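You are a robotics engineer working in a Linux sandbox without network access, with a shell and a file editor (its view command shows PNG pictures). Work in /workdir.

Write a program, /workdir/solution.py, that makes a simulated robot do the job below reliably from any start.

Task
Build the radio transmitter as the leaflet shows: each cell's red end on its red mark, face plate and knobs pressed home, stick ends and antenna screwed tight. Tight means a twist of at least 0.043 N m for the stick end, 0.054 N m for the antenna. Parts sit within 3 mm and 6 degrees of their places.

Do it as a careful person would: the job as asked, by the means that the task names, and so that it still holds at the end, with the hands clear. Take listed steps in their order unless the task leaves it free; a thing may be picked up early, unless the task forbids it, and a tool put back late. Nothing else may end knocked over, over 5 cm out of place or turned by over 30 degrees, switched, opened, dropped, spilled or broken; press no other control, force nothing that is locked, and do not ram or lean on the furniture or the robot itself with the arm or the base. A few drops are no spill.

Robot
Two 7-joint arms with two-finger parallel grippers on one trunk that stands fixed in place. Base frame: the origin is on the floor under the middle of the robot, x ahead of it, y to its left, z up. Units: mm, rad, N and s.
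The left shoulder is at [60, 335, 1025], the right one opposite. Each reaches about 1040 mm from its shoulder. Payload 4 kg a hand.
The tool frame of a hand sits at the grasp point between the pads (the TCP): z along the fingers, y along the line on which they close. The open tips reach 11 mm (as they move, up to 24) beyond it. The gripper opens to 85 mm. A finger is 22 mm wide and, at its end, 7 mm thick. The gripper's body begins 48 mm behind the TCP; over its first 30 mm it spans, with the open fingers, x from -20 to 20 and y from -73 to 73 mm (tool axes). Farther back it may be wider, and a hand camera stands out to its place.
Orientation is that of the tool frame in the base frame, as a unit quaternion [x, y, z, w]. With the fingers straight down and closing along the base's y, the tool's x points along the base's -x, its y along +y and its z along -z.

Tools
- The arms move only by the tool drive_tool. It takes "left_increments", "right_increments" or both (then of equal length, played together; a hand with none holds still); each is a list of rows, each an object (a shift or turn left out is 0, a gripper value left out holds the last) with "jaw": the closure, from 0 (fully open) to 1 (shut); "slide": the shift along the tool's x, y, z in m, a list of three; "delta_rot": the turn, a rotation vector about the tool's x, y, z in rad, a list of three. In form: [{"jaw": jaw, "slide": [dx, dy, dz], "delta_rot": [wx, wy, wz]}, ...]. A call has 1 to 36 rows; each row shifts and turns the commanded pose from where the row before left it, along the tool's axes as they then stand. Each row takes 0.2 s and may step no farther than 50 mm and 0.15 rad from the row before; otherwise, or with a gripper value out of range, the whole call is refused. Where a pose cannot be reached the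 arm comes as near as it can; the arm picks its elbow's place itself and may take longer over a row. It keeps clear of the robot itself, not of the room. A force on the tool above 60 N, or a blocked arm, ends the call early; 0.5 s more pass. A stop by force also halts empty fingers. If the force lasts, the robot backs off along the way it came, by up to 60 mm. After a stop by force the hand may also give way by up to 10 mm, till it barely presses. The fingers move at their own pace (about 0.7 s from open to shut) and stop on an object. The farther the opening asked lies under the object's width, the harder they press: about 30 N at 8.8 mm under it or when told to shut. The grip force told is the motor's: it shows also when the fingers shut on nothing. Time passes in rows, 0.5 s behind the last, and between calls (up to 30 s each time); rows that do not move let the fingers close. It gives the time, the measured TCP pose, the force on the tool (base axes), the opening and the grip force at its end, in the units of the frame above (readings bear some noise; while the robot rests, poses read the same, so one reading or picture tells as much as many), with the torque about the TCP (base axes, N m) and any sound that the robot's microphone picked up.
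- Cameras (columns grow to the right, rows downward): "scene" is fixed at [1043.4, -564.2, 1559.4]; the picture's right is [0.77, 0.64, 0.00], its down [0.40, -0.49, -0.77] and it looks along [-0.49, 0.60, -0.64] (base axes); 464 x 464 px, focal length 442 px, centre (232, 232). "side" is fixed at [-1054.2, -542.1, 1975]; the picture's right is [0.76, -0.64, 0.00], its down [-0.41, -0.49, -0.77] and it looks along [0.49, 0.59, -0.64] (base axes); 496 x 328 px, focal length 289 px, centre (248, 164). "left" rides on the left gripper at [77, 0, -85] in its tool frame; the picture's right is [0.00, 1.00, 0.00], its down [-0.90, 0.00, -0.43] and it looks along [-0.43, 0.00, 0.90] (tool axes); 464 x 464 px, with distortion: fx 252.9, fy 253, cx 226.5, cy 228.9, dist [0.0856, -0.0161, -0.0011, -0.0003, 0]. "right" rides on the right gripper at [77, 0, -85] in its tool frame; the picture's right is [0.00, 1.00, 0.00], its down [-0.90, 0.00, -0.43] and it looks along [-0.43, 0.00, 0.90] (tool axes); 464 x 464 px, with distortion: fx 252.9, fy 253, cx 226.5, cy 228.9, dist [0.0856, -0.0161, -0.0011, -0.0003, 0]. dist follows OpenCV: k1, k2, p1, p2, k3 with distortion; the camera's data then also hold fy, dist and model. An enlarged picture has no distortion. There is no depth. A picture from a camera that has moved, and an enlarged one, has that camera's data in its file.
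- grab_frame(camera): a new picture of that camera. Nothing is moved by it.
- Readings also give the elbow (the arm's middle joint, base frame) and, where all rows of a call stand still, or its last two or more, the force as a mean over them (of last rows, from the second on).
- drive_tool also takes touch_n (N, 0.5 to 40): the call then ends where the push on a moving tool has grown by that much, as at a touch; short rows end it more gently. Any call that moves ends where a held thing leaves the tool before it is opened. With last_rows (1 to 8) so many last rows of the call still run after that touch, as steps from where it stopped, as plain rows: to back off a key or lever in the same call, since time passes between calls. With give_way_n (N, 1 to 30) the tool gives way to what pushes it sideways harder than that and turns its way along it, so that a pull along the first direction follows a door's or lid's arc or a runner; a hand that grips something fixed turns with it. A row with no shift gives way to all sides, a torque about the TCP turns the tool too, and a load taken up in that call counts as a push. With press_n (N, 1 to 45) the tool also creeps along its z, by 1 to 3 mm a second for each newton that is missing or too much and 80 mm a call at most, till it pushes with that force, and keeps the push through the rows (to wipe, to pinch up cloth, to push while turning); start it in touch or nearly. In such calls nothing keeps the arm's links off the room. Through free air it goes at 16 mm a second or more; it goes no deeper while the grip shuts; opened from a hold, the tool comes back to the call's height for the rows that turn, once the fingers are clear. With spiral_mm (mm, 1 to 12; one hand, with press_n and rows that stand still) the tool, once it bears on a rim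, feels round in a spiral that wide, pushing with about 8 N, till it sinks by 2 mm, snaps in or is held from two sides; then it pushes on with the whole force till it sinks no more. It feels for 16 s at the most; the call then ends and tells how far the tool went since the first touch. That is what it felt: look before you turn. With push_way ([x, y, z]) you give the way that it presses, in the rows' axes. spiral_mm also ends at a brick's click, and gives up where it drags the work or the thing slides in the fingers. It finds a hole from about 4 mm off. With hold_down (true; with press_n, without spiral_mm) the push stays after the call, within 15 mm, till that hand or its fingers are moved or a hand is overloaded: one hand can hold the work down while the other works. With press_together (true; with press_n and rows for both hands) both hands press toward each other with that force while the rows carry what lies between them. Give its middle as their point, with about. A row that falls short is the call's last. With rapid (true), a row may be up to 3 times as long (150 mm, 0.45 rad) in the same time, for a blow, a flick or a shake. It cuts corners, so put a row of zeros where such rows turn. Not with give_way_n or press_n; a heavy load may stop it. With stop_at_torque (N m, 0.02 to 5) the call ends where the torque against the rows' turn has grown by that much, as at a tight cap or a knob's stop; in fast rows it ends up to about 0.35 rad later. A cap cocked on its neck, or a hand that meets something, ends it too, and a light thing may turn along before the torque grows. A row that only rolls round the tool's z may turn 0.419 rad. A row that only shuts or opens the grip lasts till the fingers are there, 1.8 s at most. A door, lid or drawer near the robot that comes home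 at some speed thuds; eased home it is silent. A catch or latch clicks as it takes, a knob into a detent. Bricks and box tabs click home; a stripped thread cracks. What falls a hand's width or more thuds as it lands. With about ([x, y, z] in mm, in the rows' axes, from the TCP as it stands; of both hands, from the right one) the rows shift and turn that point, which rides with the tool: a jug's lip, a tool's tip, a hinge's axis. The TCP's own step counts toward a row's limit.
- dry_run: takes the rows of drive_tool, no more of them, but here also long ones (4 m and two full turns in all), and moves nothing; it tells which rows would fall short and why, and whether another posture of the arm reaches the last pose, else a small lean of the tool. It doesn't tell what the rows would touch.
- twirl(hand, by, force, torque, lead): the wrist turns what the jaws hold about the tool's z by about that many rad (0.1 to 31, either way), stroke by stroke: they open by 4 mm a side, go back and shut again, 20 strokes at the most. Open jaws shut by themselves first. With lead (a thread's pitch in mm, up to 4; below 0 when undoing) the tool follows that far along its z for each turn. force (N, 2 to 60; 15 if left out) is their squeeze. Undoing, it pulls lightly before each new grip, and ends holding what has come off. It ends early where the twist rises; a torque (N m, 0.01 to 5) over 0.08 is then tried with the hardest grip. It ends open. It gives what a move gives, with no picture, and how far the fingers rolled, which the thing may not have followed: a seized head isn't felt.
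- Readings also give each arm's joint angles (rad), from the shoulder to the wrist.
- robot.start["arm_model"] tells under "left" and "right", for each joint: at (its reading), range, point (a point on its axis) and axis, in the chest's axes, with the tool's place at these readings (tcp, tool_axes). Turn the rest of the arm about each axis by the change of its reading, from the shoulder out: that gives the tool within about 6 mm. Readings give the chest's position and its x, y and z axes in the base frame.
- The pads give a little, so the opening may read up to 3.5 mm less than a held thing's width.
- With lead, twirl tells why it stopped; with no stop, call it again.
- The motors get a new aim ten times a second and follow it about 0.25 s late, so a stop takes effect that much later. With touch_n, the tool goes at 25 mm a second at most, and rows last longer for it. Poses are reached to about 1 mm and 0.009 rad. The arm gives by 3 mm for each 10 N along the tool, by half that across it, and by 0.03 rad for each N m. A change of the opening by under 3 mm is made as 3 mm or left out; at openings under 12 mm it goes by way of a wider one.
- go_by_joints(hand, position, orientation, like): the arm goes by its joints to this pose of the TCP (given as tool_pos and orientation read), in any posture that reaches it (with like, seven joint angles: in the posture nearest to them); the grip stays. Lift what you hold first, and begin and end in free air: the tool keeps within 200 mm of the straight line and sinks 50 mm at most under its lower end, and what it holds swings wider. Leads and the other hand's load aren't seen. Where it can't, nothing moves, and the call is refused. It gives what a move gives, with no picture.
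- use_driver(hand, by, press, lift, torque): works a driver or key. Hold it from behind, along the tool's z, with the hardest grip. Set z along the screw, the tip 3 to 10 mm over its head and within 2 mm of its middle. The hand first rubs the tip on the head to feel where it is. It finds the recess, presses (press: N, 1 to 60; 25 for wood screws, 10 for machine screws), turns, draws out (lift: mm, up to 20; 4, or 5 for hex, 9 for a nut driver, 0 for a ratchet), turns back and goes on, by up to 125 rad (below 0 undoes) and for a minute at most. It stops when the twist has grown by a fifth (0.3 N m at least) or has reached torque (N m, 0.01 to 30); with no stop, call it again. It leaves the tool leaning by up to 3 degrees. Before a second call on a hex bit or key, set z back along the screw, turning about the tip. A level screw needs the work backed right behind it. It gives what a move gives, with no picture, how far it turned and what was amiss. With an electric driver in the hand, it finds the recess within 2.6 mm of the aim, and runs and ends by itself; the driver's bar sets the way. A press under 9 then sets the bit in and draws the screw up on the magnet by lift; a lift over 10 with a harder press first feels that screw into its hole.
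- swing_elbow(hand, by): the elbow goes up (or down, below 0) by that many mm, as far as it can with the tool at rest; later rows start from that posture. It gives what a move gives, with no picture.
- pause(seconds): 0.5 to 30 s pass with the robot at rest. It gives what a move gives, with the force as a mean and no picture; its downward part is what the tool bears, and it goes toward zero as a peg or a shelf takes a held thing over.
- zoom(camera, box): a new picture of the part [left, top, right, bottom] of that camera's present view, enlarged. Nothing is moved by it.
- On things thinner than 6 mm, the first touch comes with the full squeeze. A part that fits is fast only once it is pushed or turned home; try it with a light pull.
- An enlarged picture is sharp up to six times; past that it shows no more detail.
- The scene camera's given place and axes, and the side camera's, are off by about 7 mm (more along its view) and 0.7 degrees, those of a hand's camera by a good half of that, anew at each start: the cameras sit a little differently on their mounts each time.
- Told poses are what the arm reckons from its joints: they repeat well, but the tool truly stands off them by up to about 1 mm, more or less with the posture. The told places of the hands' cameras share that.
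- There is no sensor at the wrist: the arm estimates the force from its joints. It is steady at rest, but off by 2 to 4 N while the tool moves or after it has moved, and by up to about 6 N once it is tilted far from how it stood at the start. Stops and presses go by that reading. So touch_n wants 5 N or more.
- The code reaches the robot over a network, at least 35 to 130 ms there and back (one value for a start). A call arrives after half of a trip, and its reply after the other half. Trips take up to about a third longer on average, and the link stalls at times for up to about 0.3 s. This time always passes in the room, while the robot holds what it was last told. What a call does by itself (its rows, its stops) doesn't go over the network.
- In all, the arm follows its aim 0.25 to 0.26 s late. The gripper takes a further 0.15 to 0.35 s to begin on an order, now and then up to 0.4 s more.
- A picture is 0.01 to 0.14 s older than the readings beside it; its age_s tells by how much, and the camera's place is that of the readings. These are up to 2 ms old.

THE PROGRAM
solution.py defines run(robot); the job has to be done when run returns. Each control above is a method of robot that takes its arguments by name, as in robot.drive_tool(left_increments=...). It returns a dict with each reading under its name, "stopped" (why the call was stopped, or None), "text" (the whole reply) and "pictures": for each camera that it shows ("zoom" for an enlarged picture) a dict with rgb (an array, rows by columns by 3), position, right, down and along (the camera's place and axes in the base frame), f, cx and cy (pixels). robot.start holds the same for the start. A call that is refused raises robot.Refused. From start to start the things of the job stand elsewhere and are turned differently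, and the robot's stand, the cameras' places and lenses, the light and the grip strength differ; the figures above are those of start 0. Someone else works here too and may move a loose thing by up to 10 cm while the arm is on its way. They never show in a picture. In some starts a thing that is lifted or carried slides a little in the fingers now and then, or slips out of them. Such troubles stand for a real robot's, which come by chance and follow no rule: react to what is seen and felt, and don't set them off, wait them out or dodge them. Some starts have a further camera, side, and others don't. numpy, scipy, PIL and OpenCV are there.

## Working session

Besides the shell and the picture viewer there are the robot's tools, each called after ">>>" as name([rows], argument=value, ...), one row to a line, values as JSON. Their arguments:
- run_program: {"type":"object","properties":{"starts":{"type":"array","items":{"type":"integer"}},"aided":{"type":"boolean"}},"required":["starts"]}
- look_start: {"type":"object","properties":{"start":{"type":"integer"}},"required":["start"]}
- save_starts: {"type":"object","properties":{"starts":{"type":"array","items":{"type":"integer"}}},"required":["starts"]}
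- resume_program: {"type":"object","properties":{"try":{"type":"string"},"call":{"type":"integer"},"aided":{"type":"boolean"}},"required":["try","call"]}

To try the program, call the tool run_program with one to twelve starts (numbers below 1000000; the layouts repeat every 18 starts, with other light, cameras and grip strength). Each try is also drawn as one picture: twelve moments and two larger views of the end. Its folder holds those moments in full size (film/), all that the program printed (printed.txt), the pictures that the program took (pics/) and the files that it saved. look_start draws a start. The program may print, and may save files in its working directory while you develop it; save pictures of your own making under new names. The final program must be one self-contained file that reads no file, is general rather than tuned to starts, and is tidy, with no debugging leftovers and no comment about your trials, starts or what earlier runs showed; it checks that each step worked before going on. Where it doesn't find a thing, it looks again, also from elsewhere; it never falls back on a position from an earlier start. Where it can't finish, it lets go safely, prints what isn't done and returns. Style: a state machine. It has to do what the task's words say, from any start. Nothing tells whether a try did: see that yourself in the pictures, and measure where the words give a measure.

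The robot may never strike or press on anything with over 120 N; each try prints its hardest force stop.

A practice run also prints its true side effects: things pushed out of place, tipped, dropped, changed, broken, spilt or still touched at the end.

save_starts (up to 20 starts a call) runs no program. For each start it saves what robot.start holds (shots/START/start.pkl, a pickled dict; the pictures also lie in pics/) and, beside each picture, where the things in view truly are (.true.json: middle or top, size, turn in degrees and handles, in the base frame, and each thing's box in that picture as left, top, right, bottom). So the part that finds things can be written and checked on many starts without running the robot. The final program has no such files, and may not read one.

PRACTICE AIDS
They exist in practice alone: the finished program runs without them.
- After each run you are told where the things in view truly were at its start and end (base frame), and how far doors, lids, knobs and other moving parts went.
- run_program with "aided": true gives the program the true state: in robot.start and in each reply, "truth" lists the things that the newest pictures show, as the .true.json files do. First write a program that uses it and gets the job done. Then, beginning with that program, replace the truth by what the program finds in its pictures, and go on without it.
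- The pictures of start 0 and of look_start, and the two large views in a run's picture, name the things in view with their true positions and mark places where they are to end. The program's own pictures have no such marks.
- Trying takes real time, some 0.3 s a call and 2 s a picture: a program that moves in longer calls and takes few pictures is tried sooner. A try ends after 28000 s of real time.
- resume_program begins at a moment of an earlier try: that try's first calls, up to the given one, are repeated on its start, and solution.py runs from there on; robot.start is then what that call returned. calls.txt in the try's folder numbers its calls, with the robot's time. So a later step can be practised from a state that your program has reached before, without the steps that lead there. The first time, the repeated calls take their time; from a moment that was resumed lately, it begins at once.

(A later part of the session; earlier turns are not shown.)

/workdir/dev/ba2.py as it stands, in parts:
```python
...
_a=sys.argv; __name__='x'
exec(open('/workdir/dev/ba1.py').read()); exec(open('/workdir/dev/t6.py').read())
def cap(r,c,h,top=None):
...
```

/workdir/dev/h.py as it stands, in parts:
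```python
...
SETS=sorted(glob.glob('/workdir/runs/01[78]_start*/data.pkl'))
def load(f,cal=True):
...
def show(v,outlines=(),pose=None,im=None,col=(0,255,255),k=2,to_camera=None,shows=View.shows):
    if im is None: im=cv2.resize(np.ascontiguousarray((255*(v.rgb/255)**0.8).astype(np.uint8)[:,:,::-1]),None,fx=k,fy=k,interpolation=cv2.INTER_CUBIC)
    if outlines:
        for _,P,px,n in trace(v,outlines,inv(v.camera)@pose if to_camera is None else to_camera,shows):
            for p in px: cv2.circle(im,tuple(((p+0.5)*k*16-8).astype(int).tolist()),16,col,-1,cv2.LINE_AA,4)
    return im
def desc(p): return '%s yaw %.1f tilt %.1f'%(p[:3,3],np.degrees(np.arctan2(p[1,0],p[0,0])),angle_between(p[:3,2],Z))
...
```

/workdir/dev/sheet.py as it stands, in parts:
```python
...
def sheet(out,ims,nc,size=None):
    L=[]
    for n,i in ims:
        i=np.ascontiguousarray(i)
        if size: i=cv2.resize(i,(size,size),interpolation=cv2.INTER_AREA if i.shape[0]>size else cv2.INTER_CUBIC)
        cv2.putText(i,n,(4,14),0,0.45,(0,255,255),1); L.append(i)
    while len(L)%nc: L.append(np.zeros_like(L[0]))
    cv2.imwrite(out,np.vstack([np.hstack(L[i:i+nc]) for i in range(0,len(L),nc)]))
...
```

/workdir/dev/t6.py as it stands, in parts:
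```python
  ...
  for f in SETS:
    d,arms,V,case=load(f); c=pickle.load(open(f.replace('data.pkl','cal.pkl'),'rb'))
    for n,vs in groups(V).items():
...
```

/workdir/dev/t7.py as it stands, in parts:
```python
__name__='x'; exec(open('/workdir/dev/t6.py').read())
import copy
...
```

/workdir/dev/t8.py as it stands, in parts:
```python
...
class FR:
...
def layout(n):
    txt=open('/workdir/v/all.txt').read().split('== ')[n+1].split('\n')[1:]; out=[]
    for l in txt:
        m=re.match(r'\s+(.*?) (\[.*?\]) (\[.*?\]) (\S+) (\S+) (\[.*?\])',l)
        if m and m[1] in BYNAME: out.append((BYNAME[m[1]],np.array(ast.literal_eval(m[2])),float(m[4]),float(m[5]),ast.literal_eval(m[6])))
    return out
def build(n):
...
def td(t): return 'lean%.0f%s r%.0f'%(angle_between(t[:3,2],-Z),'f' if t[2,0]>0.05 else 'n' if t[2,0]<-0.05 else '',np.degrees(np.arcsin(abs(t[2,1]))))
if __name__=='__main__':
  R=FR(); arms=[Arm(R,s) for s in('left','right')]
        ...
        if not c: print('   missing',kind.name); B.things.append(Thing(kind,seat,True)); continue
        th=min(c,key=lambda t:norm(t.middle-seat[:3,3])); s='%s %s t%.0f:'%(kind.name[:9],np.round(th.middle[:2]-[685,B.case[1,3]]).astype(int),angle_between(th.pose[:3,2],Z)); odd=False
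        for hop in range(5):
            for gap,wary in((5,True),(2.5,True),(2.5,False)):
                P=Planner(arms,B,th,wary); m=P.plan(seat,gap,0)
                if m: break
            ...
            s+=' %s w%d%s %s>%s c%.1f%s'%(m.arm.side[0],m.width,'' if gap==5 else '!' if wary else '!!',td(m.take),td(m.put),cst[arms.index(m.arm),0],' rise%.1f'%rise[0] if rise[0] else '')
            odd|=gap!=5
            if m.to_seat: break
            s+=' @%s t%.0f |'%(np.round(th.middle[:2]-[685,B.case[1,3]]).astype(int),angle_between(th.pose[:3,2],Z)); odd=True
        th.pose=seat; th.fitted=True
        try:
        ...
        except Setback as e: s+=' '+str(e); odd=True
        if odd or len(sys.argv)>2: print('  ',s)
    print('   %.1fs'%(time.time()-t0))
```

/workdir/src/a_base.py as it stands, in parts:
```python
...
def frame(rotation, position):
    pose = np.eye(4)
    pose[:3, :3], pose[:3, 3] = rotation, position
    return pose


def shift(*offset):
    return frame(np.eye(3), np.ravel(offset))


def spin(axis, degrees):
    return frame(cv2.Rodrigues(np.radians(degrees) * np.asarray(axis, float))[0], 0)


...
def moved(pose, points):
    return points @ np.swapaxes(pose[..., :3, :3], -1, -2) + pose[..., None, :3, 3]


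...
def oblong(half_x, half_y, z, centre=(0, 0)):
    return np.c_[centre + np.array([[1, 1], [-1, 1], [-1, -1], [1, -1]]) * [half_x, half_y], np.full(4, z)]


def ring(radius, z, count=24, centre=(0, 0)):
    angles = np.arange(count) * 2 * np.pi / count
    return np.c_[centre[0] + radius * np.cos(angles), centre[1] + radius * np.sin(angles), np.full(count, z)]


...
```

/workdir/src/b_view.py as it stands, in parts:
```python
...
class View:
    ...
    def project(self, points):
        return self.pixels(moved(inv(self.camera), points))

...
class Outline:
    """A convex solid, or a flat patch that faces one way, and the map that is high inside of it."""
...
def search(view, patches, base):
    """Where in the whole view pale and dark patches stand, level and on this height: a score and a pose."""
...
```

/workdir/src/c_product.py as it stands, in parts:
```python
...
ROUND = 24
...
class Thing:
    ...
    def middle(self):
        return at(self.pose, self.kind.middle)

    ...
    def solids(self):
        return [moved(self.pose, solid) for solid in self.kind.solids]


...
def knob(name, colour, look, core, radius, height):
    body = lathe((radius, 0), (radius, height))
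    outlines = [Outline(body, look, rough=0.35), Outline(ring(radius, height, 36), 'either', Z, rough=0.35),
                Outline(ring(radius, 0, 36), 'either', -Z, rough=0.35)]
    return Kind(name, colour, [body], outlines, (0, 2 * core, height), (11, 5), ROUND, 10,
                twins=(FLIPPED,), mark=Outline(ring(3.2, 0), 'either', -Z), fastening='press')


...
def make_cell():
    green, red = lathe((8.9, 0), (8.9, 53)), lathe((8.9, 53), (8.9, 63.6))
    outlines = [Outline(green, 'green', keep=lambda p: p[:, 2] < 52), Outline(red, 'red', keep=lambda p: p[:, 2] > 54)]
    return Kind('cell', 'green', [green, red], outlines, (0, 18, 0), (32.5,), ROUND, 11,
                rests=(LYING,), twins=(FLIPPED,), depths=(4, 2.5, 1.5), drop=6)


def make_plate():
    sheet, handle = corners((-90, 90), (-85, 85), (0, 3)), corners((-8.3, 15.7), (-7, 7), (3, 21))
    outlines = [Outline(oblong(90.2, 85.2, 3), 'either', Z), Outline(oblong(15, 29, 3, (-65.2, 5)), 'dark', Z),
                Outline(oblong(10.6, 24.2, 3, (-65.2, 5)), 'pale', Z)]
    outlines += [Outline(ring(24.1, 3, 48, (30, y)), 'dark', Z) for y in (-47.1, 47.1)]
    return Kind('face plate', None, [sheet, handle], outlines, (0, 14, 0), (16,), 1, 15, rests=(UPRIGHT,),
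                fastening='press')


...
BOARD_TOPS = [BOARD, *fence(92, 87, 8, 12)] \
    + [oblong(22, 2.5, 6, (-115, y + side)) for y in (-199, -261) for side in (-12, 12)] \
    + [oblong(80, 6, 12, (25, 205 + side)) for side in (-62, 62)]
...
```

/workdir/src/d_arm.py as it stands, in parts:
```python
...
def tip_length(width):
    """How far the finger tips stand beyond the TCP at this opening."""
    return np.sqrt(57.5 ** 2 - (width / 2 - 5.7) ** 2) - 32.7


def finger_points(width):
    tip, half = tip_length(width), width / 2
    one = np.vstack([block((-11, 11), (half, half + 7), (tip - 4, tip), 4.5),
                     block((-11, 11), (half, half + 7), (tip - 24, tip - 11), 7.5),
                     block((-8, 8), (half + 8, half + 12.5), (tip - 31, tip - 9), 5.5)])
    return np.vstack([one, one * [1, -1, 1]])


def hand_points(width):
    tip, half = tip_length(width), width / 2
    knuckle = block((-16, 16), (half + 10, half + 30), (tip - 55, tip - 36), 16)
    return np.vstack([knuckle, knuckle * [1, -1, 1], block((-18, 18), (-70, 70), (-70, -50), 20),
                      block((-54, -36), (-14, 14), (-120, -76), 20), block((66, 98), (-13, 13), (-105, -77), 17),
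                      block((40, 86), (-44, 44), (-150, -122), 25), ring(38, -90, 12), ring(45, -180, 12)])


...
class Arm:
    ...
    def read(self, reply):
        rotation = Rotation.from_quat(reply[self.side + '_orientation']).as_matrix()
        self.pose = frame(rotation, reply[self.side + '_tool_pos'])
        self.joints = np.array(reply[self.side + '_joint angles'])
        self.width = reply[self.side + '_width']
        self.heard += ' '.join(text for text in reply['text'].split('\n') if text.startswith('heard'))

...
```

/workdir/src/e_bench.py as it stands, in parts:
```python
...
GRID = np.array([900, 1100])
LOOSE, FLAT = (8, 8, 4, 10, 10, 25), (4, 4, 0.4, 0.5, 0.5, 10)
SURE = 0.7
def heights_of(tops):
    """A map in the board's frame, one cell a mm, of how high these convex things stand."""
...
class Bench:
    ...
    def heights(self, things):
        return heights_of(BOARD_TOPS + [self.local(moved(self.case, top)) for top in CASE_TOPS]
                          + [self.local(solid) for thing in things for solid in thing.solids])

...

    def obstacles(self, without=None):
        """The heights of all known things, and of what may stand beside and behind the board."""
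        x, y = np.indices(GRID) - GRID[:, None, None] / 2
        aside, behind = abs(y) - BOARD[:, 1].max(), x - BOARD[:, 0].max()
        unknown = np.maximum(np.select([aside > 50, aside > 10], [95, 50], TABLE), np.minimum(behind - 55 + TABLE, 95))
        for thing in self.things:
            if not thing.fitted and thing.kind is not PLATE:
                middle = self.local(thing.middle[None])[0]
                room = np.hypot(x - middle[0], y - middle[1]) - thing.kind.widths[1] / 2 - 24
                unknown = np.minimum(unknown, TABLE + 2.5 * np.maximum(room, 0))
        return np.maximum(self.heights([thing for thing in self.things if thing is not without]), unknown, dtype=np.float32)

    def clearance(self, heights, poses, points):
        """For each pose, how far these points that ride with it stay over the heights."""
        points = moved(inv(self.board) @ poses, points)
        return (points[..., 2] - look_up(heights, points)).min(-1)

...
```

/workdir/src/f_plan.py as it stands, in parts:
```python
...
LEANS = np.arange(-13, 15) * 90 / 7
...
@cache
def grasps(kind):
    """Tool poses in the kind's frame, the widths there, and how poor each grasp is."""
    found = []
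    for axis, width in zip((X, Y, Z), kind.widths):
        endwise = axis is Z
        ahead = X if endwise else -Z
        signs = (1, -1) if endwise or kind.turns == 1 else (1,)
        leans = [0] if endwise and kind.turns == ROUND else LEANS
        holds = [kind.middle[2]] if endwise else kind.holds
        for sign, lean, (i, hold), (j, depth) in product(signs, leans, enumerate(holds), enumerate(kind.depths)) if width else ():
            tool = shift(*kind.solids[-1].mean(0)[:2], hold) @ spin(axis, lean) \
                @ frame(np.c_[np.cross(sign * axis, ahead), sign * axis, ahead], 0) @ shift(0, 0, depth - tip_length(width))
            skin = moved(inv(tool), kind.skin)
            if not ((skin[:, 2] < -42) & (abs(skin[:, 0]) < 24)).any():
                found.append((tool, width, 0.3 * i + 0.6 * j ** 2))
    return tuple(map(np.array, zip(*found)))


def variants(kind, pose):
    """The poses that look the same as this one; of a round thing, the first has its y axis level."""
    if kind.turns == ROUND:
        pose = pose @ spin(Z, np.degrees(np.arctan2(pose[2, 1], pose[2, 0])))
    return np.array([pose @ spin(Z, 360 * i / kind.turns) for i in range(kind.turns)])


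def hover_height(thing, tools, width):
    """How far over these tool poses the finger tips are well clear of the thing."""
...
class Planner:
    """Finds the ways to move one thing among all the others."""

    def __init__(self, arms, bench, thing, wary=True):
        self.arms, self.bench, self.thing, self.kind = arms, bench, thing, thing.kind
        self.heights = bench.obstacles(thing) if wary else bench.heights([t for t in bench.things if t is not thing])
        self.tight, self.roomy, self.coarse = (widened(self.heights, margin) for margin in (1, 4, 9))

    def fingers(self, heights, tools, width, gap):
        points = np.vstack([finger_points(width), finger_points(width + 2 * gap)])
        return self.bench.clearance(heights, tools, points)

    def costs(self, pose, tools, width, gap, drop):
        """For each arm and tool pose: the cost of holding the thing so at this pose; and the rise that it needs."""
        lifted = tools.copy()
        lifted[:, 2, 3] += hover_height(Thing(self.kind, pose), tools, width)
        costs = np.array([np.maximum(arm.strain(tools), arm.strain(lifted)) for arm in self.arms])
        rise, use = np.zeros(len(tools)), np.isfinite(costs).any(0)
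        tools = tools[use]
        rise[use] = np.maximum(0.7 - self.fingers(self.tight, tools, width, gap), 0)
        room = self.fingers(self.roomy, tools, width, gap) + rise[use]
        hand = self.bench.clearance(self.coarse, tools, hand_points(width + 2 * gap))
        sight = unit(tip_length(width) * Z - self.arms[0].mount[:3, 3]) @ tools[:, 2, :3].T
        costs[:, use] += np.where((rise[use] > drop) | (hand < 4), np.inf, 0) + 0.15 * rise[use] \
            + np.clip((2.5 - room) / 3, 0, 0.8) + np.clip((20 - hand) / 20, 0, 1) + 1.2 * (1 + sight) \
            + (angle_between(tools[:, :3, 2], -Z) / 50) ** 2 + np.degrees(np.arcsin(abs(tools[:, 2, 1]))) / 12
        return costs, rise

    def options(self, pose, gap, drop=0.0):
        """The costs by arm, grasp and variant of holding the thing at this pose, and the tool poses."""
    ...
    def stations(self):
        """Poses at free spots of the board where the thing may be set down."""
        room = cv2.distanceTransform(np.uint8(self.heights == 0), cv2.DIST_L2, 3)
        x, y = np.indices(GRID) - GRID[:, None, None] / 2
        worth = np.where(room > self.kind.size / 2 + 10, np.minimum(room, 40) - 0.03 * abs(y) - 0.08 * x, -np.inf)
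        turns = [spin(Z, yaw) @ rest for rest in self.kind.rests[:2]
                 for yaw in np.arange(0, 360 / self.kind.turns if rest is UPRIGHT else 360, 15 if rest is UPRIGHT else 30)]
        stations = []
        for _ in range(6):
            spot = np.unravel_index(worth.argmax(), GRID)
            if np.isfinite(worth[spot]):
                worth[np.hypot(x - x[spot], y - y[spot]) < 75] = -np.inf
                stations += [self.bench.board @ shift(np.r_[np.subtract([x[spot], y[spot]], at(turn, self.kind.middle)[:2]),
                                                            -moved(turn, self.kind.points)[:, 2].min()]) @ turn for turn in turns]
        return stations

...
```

```bash
cd /workdir; python - <<'EOF'
s=open('/workdir/src/f_plan.py').read()
a=s.index("@cache"); b=s.index("def variants")
s=s[:a]+'''@cache
def grasps(kind):
    """Tool poses in the kind's frame, the widths there, and how poor each grasp is."""
    found = []
    for axis, width in zip((X, Y, Z), kind.widths):
        if not width:
            continue
        endwise = axis is Z
        ahead = X if endwise else -Z
        signs = (1, -1) if endwise or kind.turns == 1 else (1,)
        leans = [0] if endwise and kind.turns == ROUND else LEANS
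        holds = [kind.middle[2]] if endwise else kind.holds
        for sign, lean, (i, hold), (j, depth) in product(signs, leans, enumerate(holds), enumerate(kind.depths)):
            tool = shift(*kind.solids[-1].mean(0)[:2], hold) @ spin(axis, lean) \\
                @ frame(np.c_[np.cross(sign * axis, ahead), sign * axis, ahead], 0) @ shift(0, 0, depth - tip_length(width))
            skin = moved(inv(tool), kind.skin)
            if ((skin[:, 2] < -42) & (abs(skin[:, 0]) < 24)).any():
                continue
            found.append((tool, width, 0.3 * i + 0.6 * j ** 2))
            slant = tool[2, 0] * tool[2, 2]
            if abs(slant) > 0.45 and kind.turns == ROUND and j < 2:
                found.append((tool @ shift(np.sign(slant) * (8 - j), 0, 0), width, 0.3 * i + 0.3 * j + 0.3))
    return tuple(map(np.array, zip(*found)))


'''+s[b:]
open('/workdir/src/f_plan.py','w').write(s)
EOF
cat > dev/t9.py <<'EOF'
__name__='x'; exec(open('/workdir/dev/ba1.py').read()); exec(open('/workdir/dev/t6.py').read())
ims=[]
for f in SETS[:1]+SETS[5:6]:
    d,arms,V,case=load(f); c=pickle.load(open(f.replace('data.pkl','cal.pkl'),'rb'))
    for k in('cell0_0','cell0_1'):
        v=V[k]; cs=c['case'+v.arm.side[0]]; im=show(v,k=3)
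        for y in(-199,-261):
          for side in(-11,11):
            for z,col in((0,(255,0,0)),(6,(0,255,255))):
              for p in v.project(moved(cs,oblong(20,1.5,z,(-115,y+side)))): cv2.circle(im,tuple((p*3+1).astype(int).tolist()),2,col,-1)
        ims.append((k,im[330:1060,330:1060]))
    v=V['r_ov0']
sheet('v/a.png',ims,2,730)
EOF
python dev/t9.py; python dev/t8.py 0,7
```

```text
== 0 -5.0
   cell [-115 -261] t90: r w18! lean0 r0>lean0 r0 c2.0 rise3.7
   stick end [ -76 -122] t86: r w25 lean4 r4>lean3 r3 c0.5 @[-124 -127] t87 | r w15 lean48f r0>lean39n r0 c1.6 stroke l lean13f r0 105
   stick end [ -25 -272] t86: r w25 lean16f r4>lean3 r3 c0.5 @[-124 -127] t87 | r w15 lean36n r0>lean51f r0 c1.1 stroke r lean13f r0 105
   6.3s
== 7 45.0
   radio mod [ 154 -200] t90: r w40 lean26f r0>lean26f r0 c0.6 @[-124 -127] t90 | r w40 lean51f r0>lean39n r0 c3.2 rise1.7
   cell [-115 -261] t90: r w18! lean0 r0>lean0 r0 c2.3 rise3.7
   display m [  34 -270] t0: r w25 lean13f r0>lean13f r0 c0.2 @[-124 -127] t0 | r w53 lean13f r0>lean13f r0 c1.0
   stick end [-178  125] t85: l w15 lean8f r0>lean10f r0 c0.2 @[-124  127] t87 | l w15 lean36n r0>lean51f r0 c1.1 stroke l lean13f r0 105
   stick end [ -25 -229] t87: r w15 lean3n r0>lean3n r0 c0.3 @[-124 -127] t87 | r w15 lean36n r0>lean51f r0 c1.1 stroke r lean26f r0 105
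   trim knob [-188  264] t90: NO PLAN push r lean13f r0
   14.9s
```

View /workdir/v/a.png

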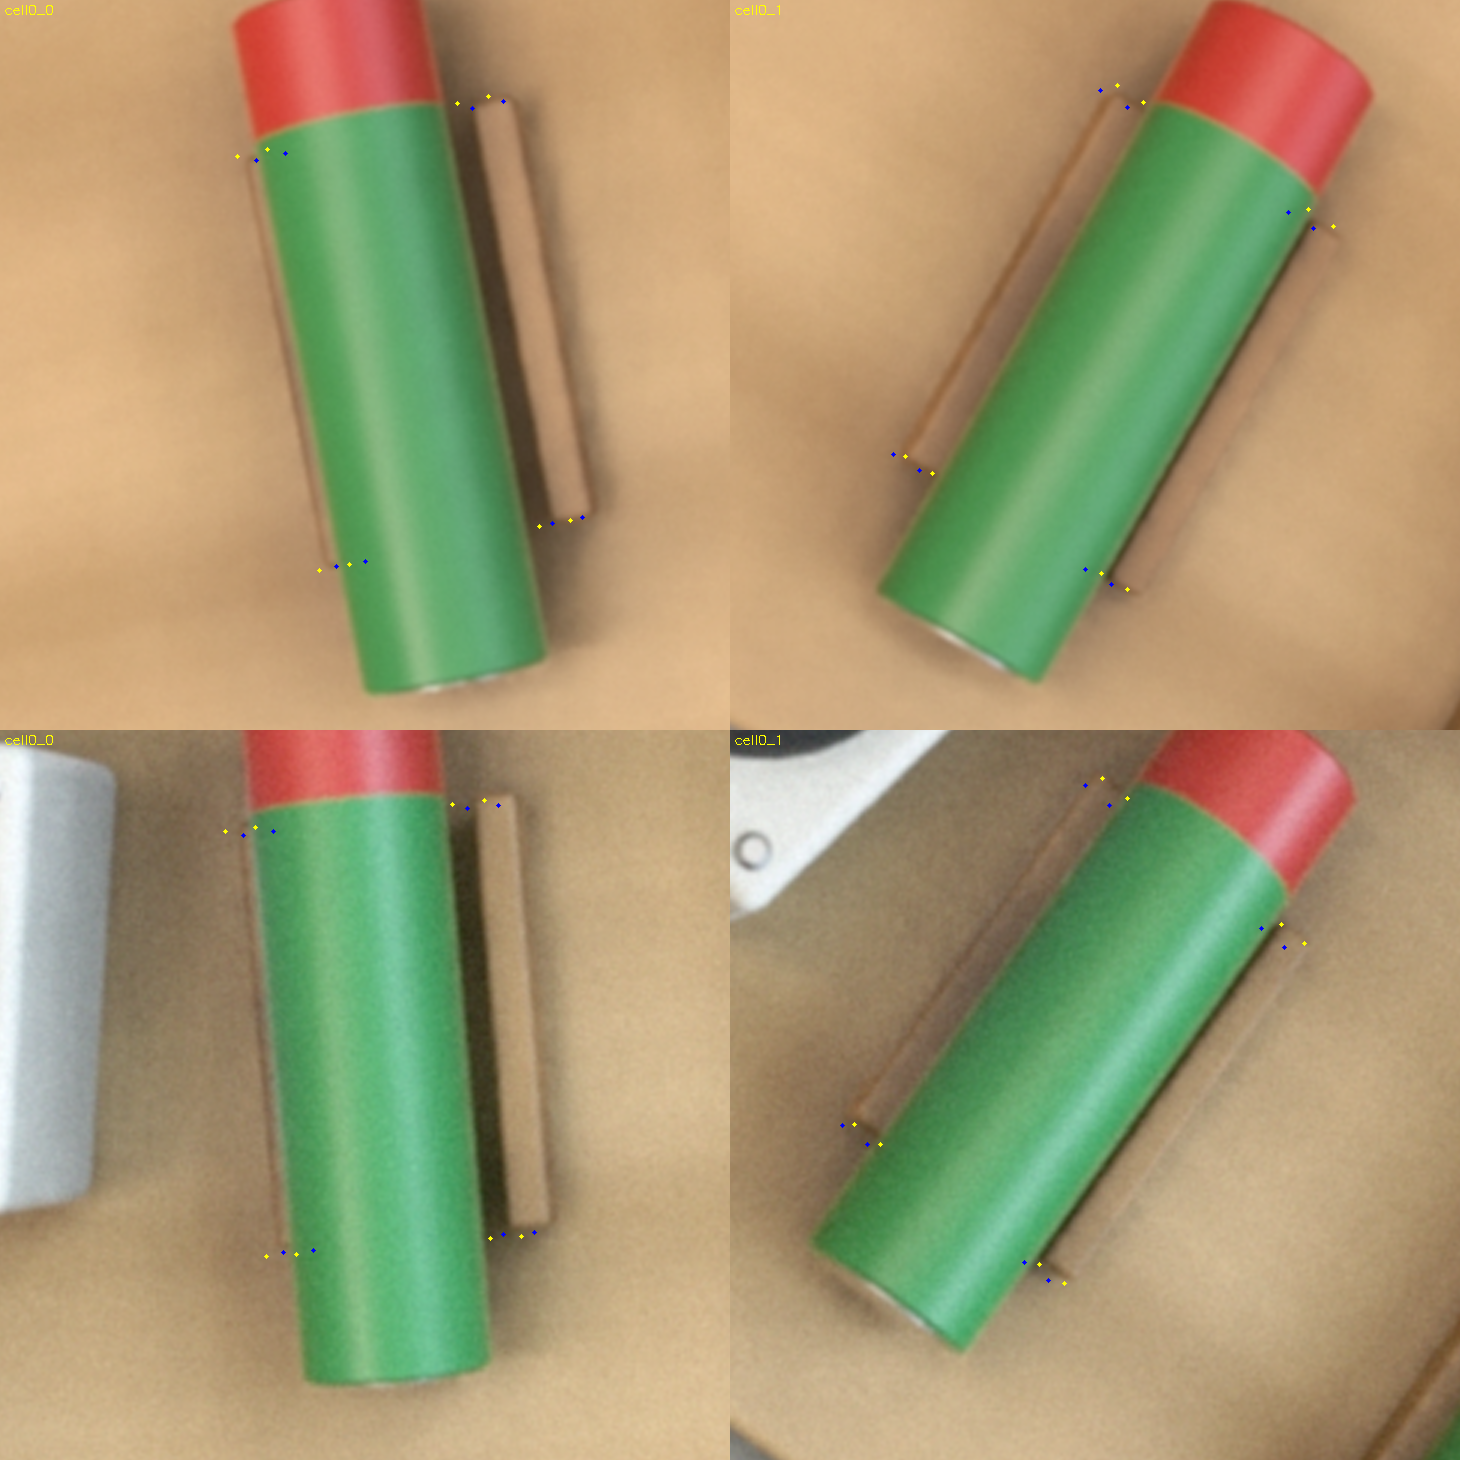

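```bash
cd /workdir; python - <<'EOF'
s=open('/workdir/src/f_plan.py').read()
s=s.replace("if abs(slant) > 0.45 and kind.turns == ROUND and j < 2:\n                found.append((tool @ shift(np.sign(slant) * (8 - j), 0, 0), width, 0.3 * i + 0.3 * j + 0.3))","if abs(slant) > 0.45 and kind.turns == ROUND:\n                found.append((tool @ shift(np.sign(slant) * (2.5 + 0.8 * depth), 0, 0), width, 0.3 * i + 0.3 * j + 0.3))")
s=s.replace("for margin in (1, 4, 9))","for margin in (1, 4, 7))")
open('/workdir/src/f_plan.py','w').write(s)
s=open('/workdir/src/c_product.py').read()
s=s.replace("[oblong(22, 2.5, 6, (-115, y + side)) for y in (-199, -261) for side in (-12, 12)]","[oblong(20, 2, 4, (-115, y + side)) for y in (-199, -261) for side in (-11.7, 11.7)]")
s=s.replace("depths=(4, 2.5, 1.5), drop=6","depths=(3, 2, 1), drop=6").replace("mark=Outline(ring(3.2, 0), 'either', -Z), fastening='press')","mark=Outline(ring(3.2, 0), 'either', -Z), fastening='press', drop=3)")
open('/workdir/src/c_product.py','w').write(s)
s=open('/workdir/src/e_bench.py').read()
s=s.replace("aside > 10]","aside > 14]")
open('/workdir/src/e_bench.py','w').write(s)
EOF
(python dev/t8.py 0,1,2,3,4,5,6,7,8 > /tmp/a.txt & python dev/t8.py 9,10,11,12,13,14,15,16,17 > /tmp/b.txt; wait); cat /tmp/a.txt /tmp/b.txt | sed 's/lean//g; s/ r0//g; s/stroke/S/; s/stick //' | grep -v '^   [0-9]' | cut -c1-190
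```

```text
== 0 -5.0
   end [ -76 -122] t86: r w25 4 r4>3 r3 c0.5 @[-124 -127] t87 | r w15 48f>39n c1.6 S l 13f 105
== 1 45.0
   end [-120  -45] t86: l w15 4f>3f c0.2 @[-124  181] t87 | l w15 36n>51f c1.1 S l 13f 105
== 2 45.0
   gim [ 145 -122] t16: r w42 28f r10>39f c0.6 @[ -87 -145] t0 | l w42 13f>13f c1.8
   end [-121 -109] t85: r w15 5f>3f c0.2 @[-124 -127] t87 | l w15 48f>39n c1.5 S l 13f 105
   end [ 116 -185] t87: NO PLAN S r 26f 105
   trim knob [-148  323] t90: l w17!! 0>0 c0.2 @[-124  127] t90 | l w16 51f>39n c1.7 push r 13f
== 3 45.0
   end [ -51 -286] t86: r w25 16f r4>3 r3 c0.5 @[-124 -127] t87 | r w15 48f>39n c1.5 S r 26f 105
== 4 45.0
   end [-97 159] t87: l w15 3n>3n c0.3 @[-133    0] t87 | l w15 36n>51f c1.1 S l 13f 105
   end [ 148 -204] t87: NO PLAN S r 26f 105
== 5 45.0
   gim [ 121 -223] t0: NO PLAN
   end [-127  -41] t87: l w15 3n>3n c0.3 @[-124  166] t87 | l w15 36n>51f c1.1 S l 13f 105
   end [ -53 -256] t87: r w15 3n>3n c0.3 @[-124 -127] t87 | r w15 48f>39n c1.5 S r 26f 105
   trim knob [-115  310] t0: l w16!! 39f>39f c0.8 push r 13f
== 6 45.0
   end [  62 -160] t87: r w15 3f>3f c0.2 @[-124 -127] t87 | l w15 48f>39n c1.5 S l 13f 105
   end [  16 -215] t87: r w15 3f>3f c0.2 @[-124 -127] t87 | r w15 48f>39n c1.5 S r 26f 105
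== 7 45.0
   radio mod [ 154 -200] t90: r w40 26f>26f c0.6 @[-124 -127] t90 | r w40 51f>39n c3.2 rise1.7
   display m [  34 -270] t0: r w25 13f>13f c0.2 @[-124 -127] t0 | r w53 13f>13f c0.4
   end [-178  125] t85: l w15 8f>10f c0.2 @[-124  127] t87 | l w15 48f>39n c1.5 S l 13f 105
   end [ -25 -229] t87: r w15 3n>3n c0.3 @[-124 -127] t87 | r w15 48f>39n c1.5 S r 26f 105
   trim knob [-188  264] t90: l w16 0>0 c0.2 @[-124  127] t90 | l w16 51f>39n c1.7 push r 13f
== 8 45.0
   gim [145 -67] t16: l w42 41f r11>51f c1.2 @[-124  155] t0 | l w42 0>0 c2.3
   end [ -62 -145] t87: r w15 3n>3n c0.3 @[-133  -48] t87 | l w15 36n>51f c1.1 S l 13f 105
   end [ 117 -203] t87: NO PLAN S r 26f 105
== 9 45.0
   gim [147 -12] t16: l w42 43f r13>51f c1.3 @[-124  128] t0 | l w42 0>0 c2.3
   end [-178  -13] t180: l w15 39n>54f c2.0 @[-124  128] t87 | l w15 36n>51f c1.1 S l 13f 105
   end [  14 -222] t87: r w15 3f>3f c0.2 @[ -37 -137] t87 | r w15 48f>39n c1.5 S r 26f 105
== 10 45.0
   gim [  96 -185] t0: l w42 39f>39f c0.7 @[-124  168] t0 | l w42 26f>26f c1.0
   end [171 -74] t87: NO PLAN S l 13f 105
   end [ -33 -248] t86: r w15 9f>10f c0.3 @[-124 -127] t87 | r w15 48f>39n c1.5 S r 26f 105
   trim knob [-175  306] t0: l w16!! 13f>13f c0.2 push l 13f
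   missing trim knob
== 11 45.0
   gim [154  15] t19: l w42 33f r5>51f c1.4 @[-124  127] t0 | l w42 0>0 c2.3
   end [-145  -84] t87: l w15 3f>3f c0.2 @[-124  127] t87 | l w15 48f>39n c1.5 S l 13f 105
   end [ -80 -165] t85: r w15 8f>10f c0.2 @[-124 -127] t87 | r w15 48f>39n c1.5 S r 26f 105
== 12 -55.0
   end [ 137 -136] t180: NO PLAN S r 26f 105
   end [ -52 -291] t87: r w15!! 3f>3f c0.2 @[-124 -140] t87 | r w15 48f>39n c1.5 S r 13f 105
   trim knob [-127  320] t90: l w17! 30f>15f c0.2 @[-124  127] t90 | r w16 51f>39n c1.5 push r 13f
== 13 -5.0
   gim [ 150 -121] t14: r w42 29f r9>39f c0.6 @[ -90 -145] t0 | r w42 26f>26f c1.4
   end [-136  119] t87: l w15 3f>3f c0.2 @[-124  127] t87 | l w15 48f>39n c1.5 S l 13f 105
   end [ -34 -212] t87: r w15 3f>3f c0.2 @[ -90 -145] t87 | r w15 48f>39n c1.5 S r 13f 105
   trim knob [-182  207] t90: l w17 0>0 c0.2 @[-124  127] t90 | l w16 51f>39n c1.5 push l 13f
   trim knob [-191  267] t87: l w16 3n>0 c0.2 @[-133    0] t90 | r w16 51f>39n c1.5 push r 13f
== 14 -5.0
   end [ 121 -169] t85: r w15 18f>16f c0.2 @[-124 -127] t87 | r w15 48f>39n c1.5 S r 13f 105
== 15 45.0
   gim [153 -24] t19: l w42 33f r5>51f c1.5 @[-124 -127] t0 | l w42 0>0 c2.3
   end [-91 114] t87: l w15 3n>3n c0.3 @[-133    0] t87 | l w15 36n>51f c1.1 S l 13f 105
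   end [ -42 -237] t87: r w15 3n>3n c0.3 @[-124 -127] t87 | r w15 48f>39n c1.5 S r 26f 105
== 16 45.0
   gim [145  43] t17: r w42 37f r8>51f c1.1 @[-124 -127] t0 | l w42 0>0 c2.3
   end [-92 139] t87: l w15 3f>3f c0.2 @[-133  -30] t87 | l w15 36n>51f c1.1 S l 13f 105
   end [   9 -219] t87: r w15 3f>3f c0.2 @[-124 -127] t87 | r w15 48f>39n c1.5 S r 26f 105
== 17 95.0
   radio mod [  20 -265] t0: r w22 13f>13f c0.2 @[-131 -105] t0 | l w22 13f>13f c1.2 rise3.0
   end [ -96 -132] t87: l w15 3f>3f c0.2 @[-124  157] t87 | l w15 48f>39n c1.5 S l 13f 105
   end [ -28 -253] t87: r w15 3n>3n c0.3 @[-124 -127] t87 | r w15 48f>39n c1.6 S l 13f 105
```

```bash
cd /workdir; python - <<'EOF'
import re,ast,numpy as np
C={}
for n,blk in enumerate(open('/workdir/v/all.txt').read().split('== ')[1:]):
    L=[re.match(r'\s+(.*?) (\[.*?\]) (\[.*?\]) (\S+) (\S+) (\[.*?\])',l) for l in blk.split('\n')[1:]]; L=[m for m in L if m]
    y0=[ast.literal_eval(m[2])[1] for m in L if m[1]=='face plate'][0]-205
    for m in L:
        if not re.search('stick|knob|module|cell|plate|antenna|board',m[1]):
            c=ast.literal_eval(m[2]); C.setdefault((m[1],round(c[0]-685),round(c[1]-y0),m[3],m[4],m[6]),[]).append(n)
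for k,v in sorted(C.items()): print(k,len(v))
s=open('/workdir/src/f_plan.py').read()
s=s.replace('''            if abs(slant) > 0.45 and kind.turns == ROUND:
                found.append((tool @ shift(np.sign(slant) * (2.5 + 0.8 * depth), 0, 0), width, 0.3 * i + 0.3 * j + 0.3))
''','''            corner_ways = () if kind.turns != ROUND else (1, -1) if endwise else (np.sign(slant),) * (abs(slant) > 0.35)
            found += [(tool @ shift(way * (3.5 + 0.65 * depth), 0, 0), width, 0.3 * (1 + i + j)) for way in corner_ways]
''').replace("slant = tool[2, 0] * tool[2, 2]","slant = float(tool[2, 0] * tool[2, 2])")
s=s.replace('''    def __init__(self, arms, bench, thing, wary=True):''','''    def __init__(self, arms, bench, thing, others):''')
s=s.replace('''        self.heights = bench.obstacles(thing) if wary else bench.heights([t for t in bench.things if t is not thing])
''','''        self.heights = bench.heights([other for other in others if other is not thing])
''')
s=s.replace('''        hand = self.bench.clearance(self.coarse, tools, hand_points(width + 2 * gap))
''','''        hand, risk = (self.bench.clearance(heights, tools, hand_points(width + 2 * gap)) for heights in (self.coarse, UNKNOWN))
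        risk = np.maximum(10 - risk, 0) + np.maximum(-self.fingers(UNKNOWN, tools, width, gap), 0) / 2
''')
s=s.replace("+ 0.15 * rise[use] \\","+ 0.15 * rise[use] + risk / 6 \\")
open('/workdir/src/f_plan.py','w').write(s)
s=open('/workdir/src/e_bench.py').read()
a=s.index("    def obstacles(self"); b=s.index("    def clearance(self")
s=s[:a]+s[b:]
s=s.replace('''LOOSE, FLAT =''','''CELL_X, CELL_Y = np.indices(GRID) - GRID[:, None, None] / 2
# how high other people's things may stand beside and behind the board
UNKNOWN = np.float32(np.maximum(np.interp(abs(CELL_Y) - BOARD[:, 1].max(), [2, 16, 36, 52, 110], [TABLE, 45, 55, 95, 105]),
                                np.interp(CELL_X - BOARD[:, 0].max(), [55, 160], [TABLE, 95])))
LOOSE, FLAT =''')
open('/workdir/src/e_bench.py','w').write(s)
s=open('/workdir/src/f_plan.py').read()
s=s.replace("        x, y = np.indices(GRID) - GRID[:, None, None] / 2\n","        x, y = CELL_X, CELL_Y\n")
open('/workdir/src/f_plan.py','w').write(s)
EOF
```

```text
('canopy polish bottle', -20, 375, '[38.0, 38.0, 99.0]', '-90.0', '[740.0, 839.0]') 2
('folded teal t-shirt', -47, -430, '[215.0, 244.0, 21.0]', '-89.0', '[761.0, 781.0]') 13
('folded teal t-shirt', -38, -437, '[215.0, 244.0, 21.0]', '-91.0', '[738.0, 762.0]') 10
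('gear grease jar', -95, 375, '[46.0, 46.0, 59.0]', '-90.0', '[740.0, 799.0]') 8
('transmitter case', 0, 0, '[170.0, 180.0, 47.0]', '-90.0', '[752.0, 799.0]') 10
```

```bash
cd /workdir; python - <<'EOF'
s=open('dev/t8.py').read()
s=s.replace("for gap,wary in((5,True),(2.5,True),(2.5,False)):\n                P=Planner(arms,B,th,wary);","for gap,wary in((5,True),(2.5,True)):\n                P=Planner(arms,B,th,B.things);")
s=s.replace("            odd|=gap!=5\n","""            odd|=gap!=5
            cl=B.clearance(CL,m.take,np.vstack([hand_points(m.width+2*gap),finger_points(m.width+2*gap)]))
            if cl<8: s+=' CLUTTER %.0f'%cl; odd=True
""")
s=s.replace("if __name__","CL=heights_of([ring(23+4,47,24,(-95,375)),ring(19+4,87,24,(-20,375)),ring(19+4,87,24,(55,375)),oblong(122,108+4,29,(-42,-432)),oblong(150,100+4,47,(260,-410))]); CL[CL==TABLE]=-50\nif __name__")
s=s.replace("if odd or len(sys.argv)>2: print('  ',s)","if (odd and (len(s.split('|'))>2 or re.search('!|NO|CLUT',s) or th0[0]>780)) or len(sys.argv)>2: print('  ',s)").replace("odd=False\n","odd=False; th0=th.middle\n")
open('dev/t8.py','w').write(s)
EOF
(python dev/t8.py 0,1,2,3,4,5,6,7,8 > /tmp/a.txt & python dev/t8.py 9,10,11,12,13,14,15,16,17 > /tmp/b.txt; wait); cat /tmp/a.txt /tmp/b.txt | sed 's/lean//g; s/ r0//g; s/stroke/S/; s/stick //' | grep -v '^   [0-9]' | cut -c1-190
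```

```text
== 0 -5.0
== 1 45.0
== 2 45.0
   gim [ 145 -122] t16: r w42 28f r10>39f c0.6 @[ -87 -145] t0 | l w42 13f>13f c1.8
   end [ 116 -185] t87: NO PLAN S r 26f 105
== 3 45.0
== 4 45.0
   end [ 148 -204] t87: NO PLAN S r 26f 105
== 5 45.0
   gim [ 121 -223] t0: NO PLAN
   trim knob [-115  310] t0: l w16 26f>26f c1.2 CLUTTER -6 push r 13f
== 6 45.0
== 7 45.0
   radio mod [ 154 -200] t90: r w40 26f>26f c0.6 @[-124 -127] t90 | r w40 51f>39n c3.2 rise1.7
== 8 45.0
   gim [145 -67] t16: l w42 41f r11>51f c1.2 @[-124  155] t0 | l w42 0>0 c2.3
   end [ 117 -203] t87: NO PLAN S r 26f 105
== 9 45.0
   gim [147 -12] t16: l w42 43f r13>51f c1.3 @[-124  128] t0 | l w42 0>0 c2.3
== 10 45.0
   gim [  96 -185] t0: l w42 39f>39f c0.7 @[-124  168] t0 | l w42 26f>26f c1.0
   end [171 -74] t87: r w15 29f>29f c0.3 @[-124 -127] t87 | l w15 48f>39n c1.5 S l 13f 105
   missing trim knob
== 11 45.0
   gim [154  15] t19: l w42 33f r5>51f c1.4 @[-124  127] t0 | l w42 0>0 c2.3
== 12 -55.0
   end [ 137 -136] t180: NO PLAN S r 26f 105
== 13 -5.0
   gim [ 150 -121] t14: r w42 29f r9>39f c0.6 @[ -90 -145] t0 | r w42 26f>26f c1.4
== 14 -5.0
   end [ 121 -169] t85: r w15 31f>29f c0.4 @[ -49 -137] t87 | r w15 48f>39n c1.5 S r 13f 105
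== 15 45.0
   gim [153 -24] t19: l w42 33f r5>51f c1.5 @[-124 -127] t0 | l w42 0>0 c2.3
== 16 45.0
   gim [145  43] t17: r w42 37f r8>51f c1.1 @[-124 -127] t0 | l w42 0>0 c2.3
== 17 95.0
```

```bash
cd /workdir; cat > dev/t10.py <<'EOF'
__name__='x'; exec(open('/workdir/dev/t8.py').read())
R=FR(); arms=[Arm(R,s) for s in('left','right')]
for n,kind,xy in((2,STICK_END,(116,-185)),(4,STICK_END,(148,-204)),(8,STICK_END,(117,-203)),(12,STICK_END,(137,-136)),(5,GIMBAL,(121,-223))):
    B=build(n); th=min(B.things,key=lambda t:norm(t.middle[:2]-B.case[:2,3]-xy))
    keep=[t for t in B.things if t.kind in(STICK_END,ANTENNA,TRIM_KNOB,MENU_KNOB)] if kind is STICK_END else [t for t in B.things if t.kind is not RADIO]
    print(n,desc(th.pose),th.middle,'low',moved(th.pose,kind.points)[:,2].min(),[(t.kind.name[:7],np.round(t.middle-th.middle)[:2]) for t in keep if t is not th and norm(t.middle-th.middle)<110])
    for name,o in(('all',keep),('none',[])):
        P=Planner(arms,B,th,o); c,t=P.options(th.pose,5); print('  ',name,np.isfinite(c).sum(),c.min(), [td(x) for x in t[np.isfinite(c).any(0)][:4]])
    P.tight=P.roomy=P.coarse=P.tight*0-100; c,t=P.options(th.pose,5); print('   reach',np.isfinite(c).sum(),sorted(set(td(x) for x in t[np.isfinite(c).any(0)])))
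EOF
python dev/t10.py
```

```text
2 [ 789.78 -145.47  755.89] yaw 26.0 tilt 87.0 [ 801.   -140.    756.54] low 749.0 [('antenna', array([-21., -87.]))]
   all 0 inf []
   none 0 inf []
   reach 274 ['lean16f r0', 'lean22f r15', 'lean29f r0', 'lean32f r15', 'lean32n r15', 'lean44f r15', 'lean44n r15', 'lean45f r3', 'lean45n r3', 'lean54f r0', 'lean54n r0', 'lean56f r15', 'lean56n r15']
4 [ 821.78 -153.53  743.89] yaw -26.0 tilt 87.0 [ 833.   -159.    744.54] low 737.0 [('antenna', array([-53., -68.]))]
   all 0 inf []
   none 0 inf []
   reach 446 ['lean22f r15', 'lean22n r15', 'lean29f r0', 'lean29n r0', 'lean30f r3', 'lean30n r3', 'lean32f r15', 'lean32n r15', 'lean42f r0', 'lean42n r0', 'lean44f r15', 'lean44n r15', 'lean45f r3', 'lean45n r3', 'lean54f r0', 'lean54n r0', 'lean56f r15', 'lean56n r15']
8 [ 789.59 -159.3   755.89] yaw 6.0 tilt 87.0 [ 802.   -158.    756.54] low 749.0 [('antenna', array([-22., -69.]))]
   all 0 inf []
   none 0 inf []
   reach 441 ['lean16f r0', 'lean16n r0', 'lean22f r15', 'lean22n r15', 'lean29f r0', 'lean29n r0', 'lean32f r15', 'lean32n r15', 'lean42f r0', 'lean42n r0', 'lean44f r15', 'lean44n r15', 'lean54f r0', 'lean54n r0', 'lean56f r15', 'lean56n r15']
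12 [ 822. -191.  766.] yaw 54.0 tilt 180.0 [ 822.  -191.   753.5] low 741.0 []
   all 79 0.2813409420248792 ['lean13f r0', 'lean13f r0', 'lean13f r0', 'lean13f r0']
   none 84 0.2813409420248792 ['lean13f r0', 'lean13f r0', 'lean13f r0', 'lean13f r0']
   reach 1182 ['lean13f r0', 'lean13n r0', 'lean26f r0', 'lean26n r0', 'lean39f r0', 'lean39n r0', 'lean51f r0', 'lean51n r0']
5 [ 806. -178.  752.] yaw 94.0 tilt 0.0 [ 806. -178.  778.] low 752.0 [('antenna', array([-26., -49.]))]
   all 0 inf []
   none 43 0.2831949904293787 ['lean51n r0', 'lean39n r0', 'lean39n r0', 'lean39n r0']
   reach 52 ['lean13f r0', 'lean13n r0', 'lean26f r0', 'lean26n r0', 'lean39f r0', 'lean39n r0', 'lean51f r0', 'lean51n r0']
```

>>> look_start(start=5)

```text
time: 0.0
left_tool_pos: [494.7, 223.1, 1066.8]
left_orientation: [0.002, 1.0, 0.0, 0.0]
left_ft_force: [0.0, 0.0, 0.0]
left_moment: [0.0, 0.0, 0.0]
left_width: 85.1
left_grasp_force: 0.0
left_joint angles: [-0.129, 0.386, -0.557, 1.372, 0.201, 1.44, 2.724]
left_elbow: [213.1, 355.8, 1415.9]
right_tool_pos: [493.6, -227.5, 1003.7]
right_orientation: [0.0, 1.0, 0.0, 0.0]
right_ft_force: [0.0, 0.0, 0.0]
right_moment: [0.0, 0.0, 0.0]
right_width: 85.1
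right_grasp_force: 0.0
right_joint angles: [-0.38, 0.539, -0.979, 1.527, 0.456, 1.319, 2.496]
right_elbow: [254.0, -415.9, 1388.0]
chest position: [0.0, 0.0, 1024.9]
chest axes: [[1.0, 0.0, 0.0], [0.0, 1.0, 0.0], [0.0, 0.0, 1.0]]
pictures: runs/019_start5/pics/000_scene.png, runs/019_start5/pics/000_right.png, runs/019_start5/pics/000_left.png, runs/019_start5/pics/000_side.png
```

View /workdir/runs/019_start5/pics/000_left.png

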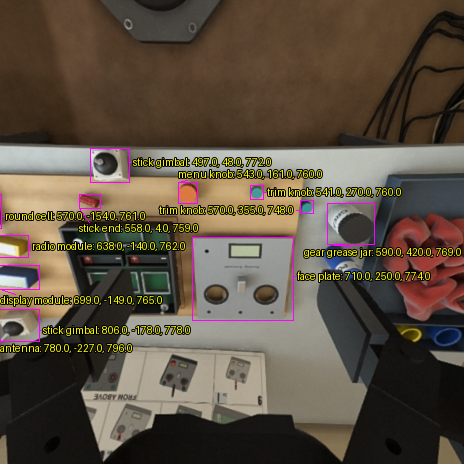

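```bash
cd /workdir; awk '/^== /{n=$2} /trim knob|menu knob/{print n,$0}' v/all.txt | python -c "
import sys,re,ast
Y={0:-5,12:-55,13:-5,14:-5,17:95}
for l in sys.stdin:
    n=int(l.split()[0]); c=ast.literal_eval(re.search(r'\[.*?\]',l)[0]); x,y=c[0]-685,c[1]-Y.get(n,45)
    if c[2]<755 or y>285: print(n,l.split()[1],x,y,c[2]-752,l.split(']')[2])
"
```

```text
2 trim -148.0 323.0 -4.0  0.0 90 [737.0, 759.0
3 trim -110.0 295.0 8.0  -30.0 0 [752.0, 769.0
4 trim -163.0 287.0 8.0  176.0 0 [752.0, 769.0
5 trim -115.0 310.0 -4.0  -159.0 0 [740.0, 757.0
6 trim -153.0 297.0 8.0  -135.0 0 [752.0, 769.0
7 menu 157.0 25.0 -4.0  31.0 0 [740.0, 756.0
7 trim -188.0 264.0 -4.0  90.0 90 [737.0, 759.0
10 trim -175.0 306.0 -4.0  -128.0 0 [740.0, 757.0
12 trim -127.0 320.0 -4.0  -2.0 90 [738.0, 758.0
13 trim -191.0 267.0 -4.0  89.0 87 [737.0, 759.0
13 trim -182.0 207.0 -4.0  92.0 90 [737.0, 759.0
17 trim -96.0 288.0 8.0  97.0 0 [752.0, 769.0
```

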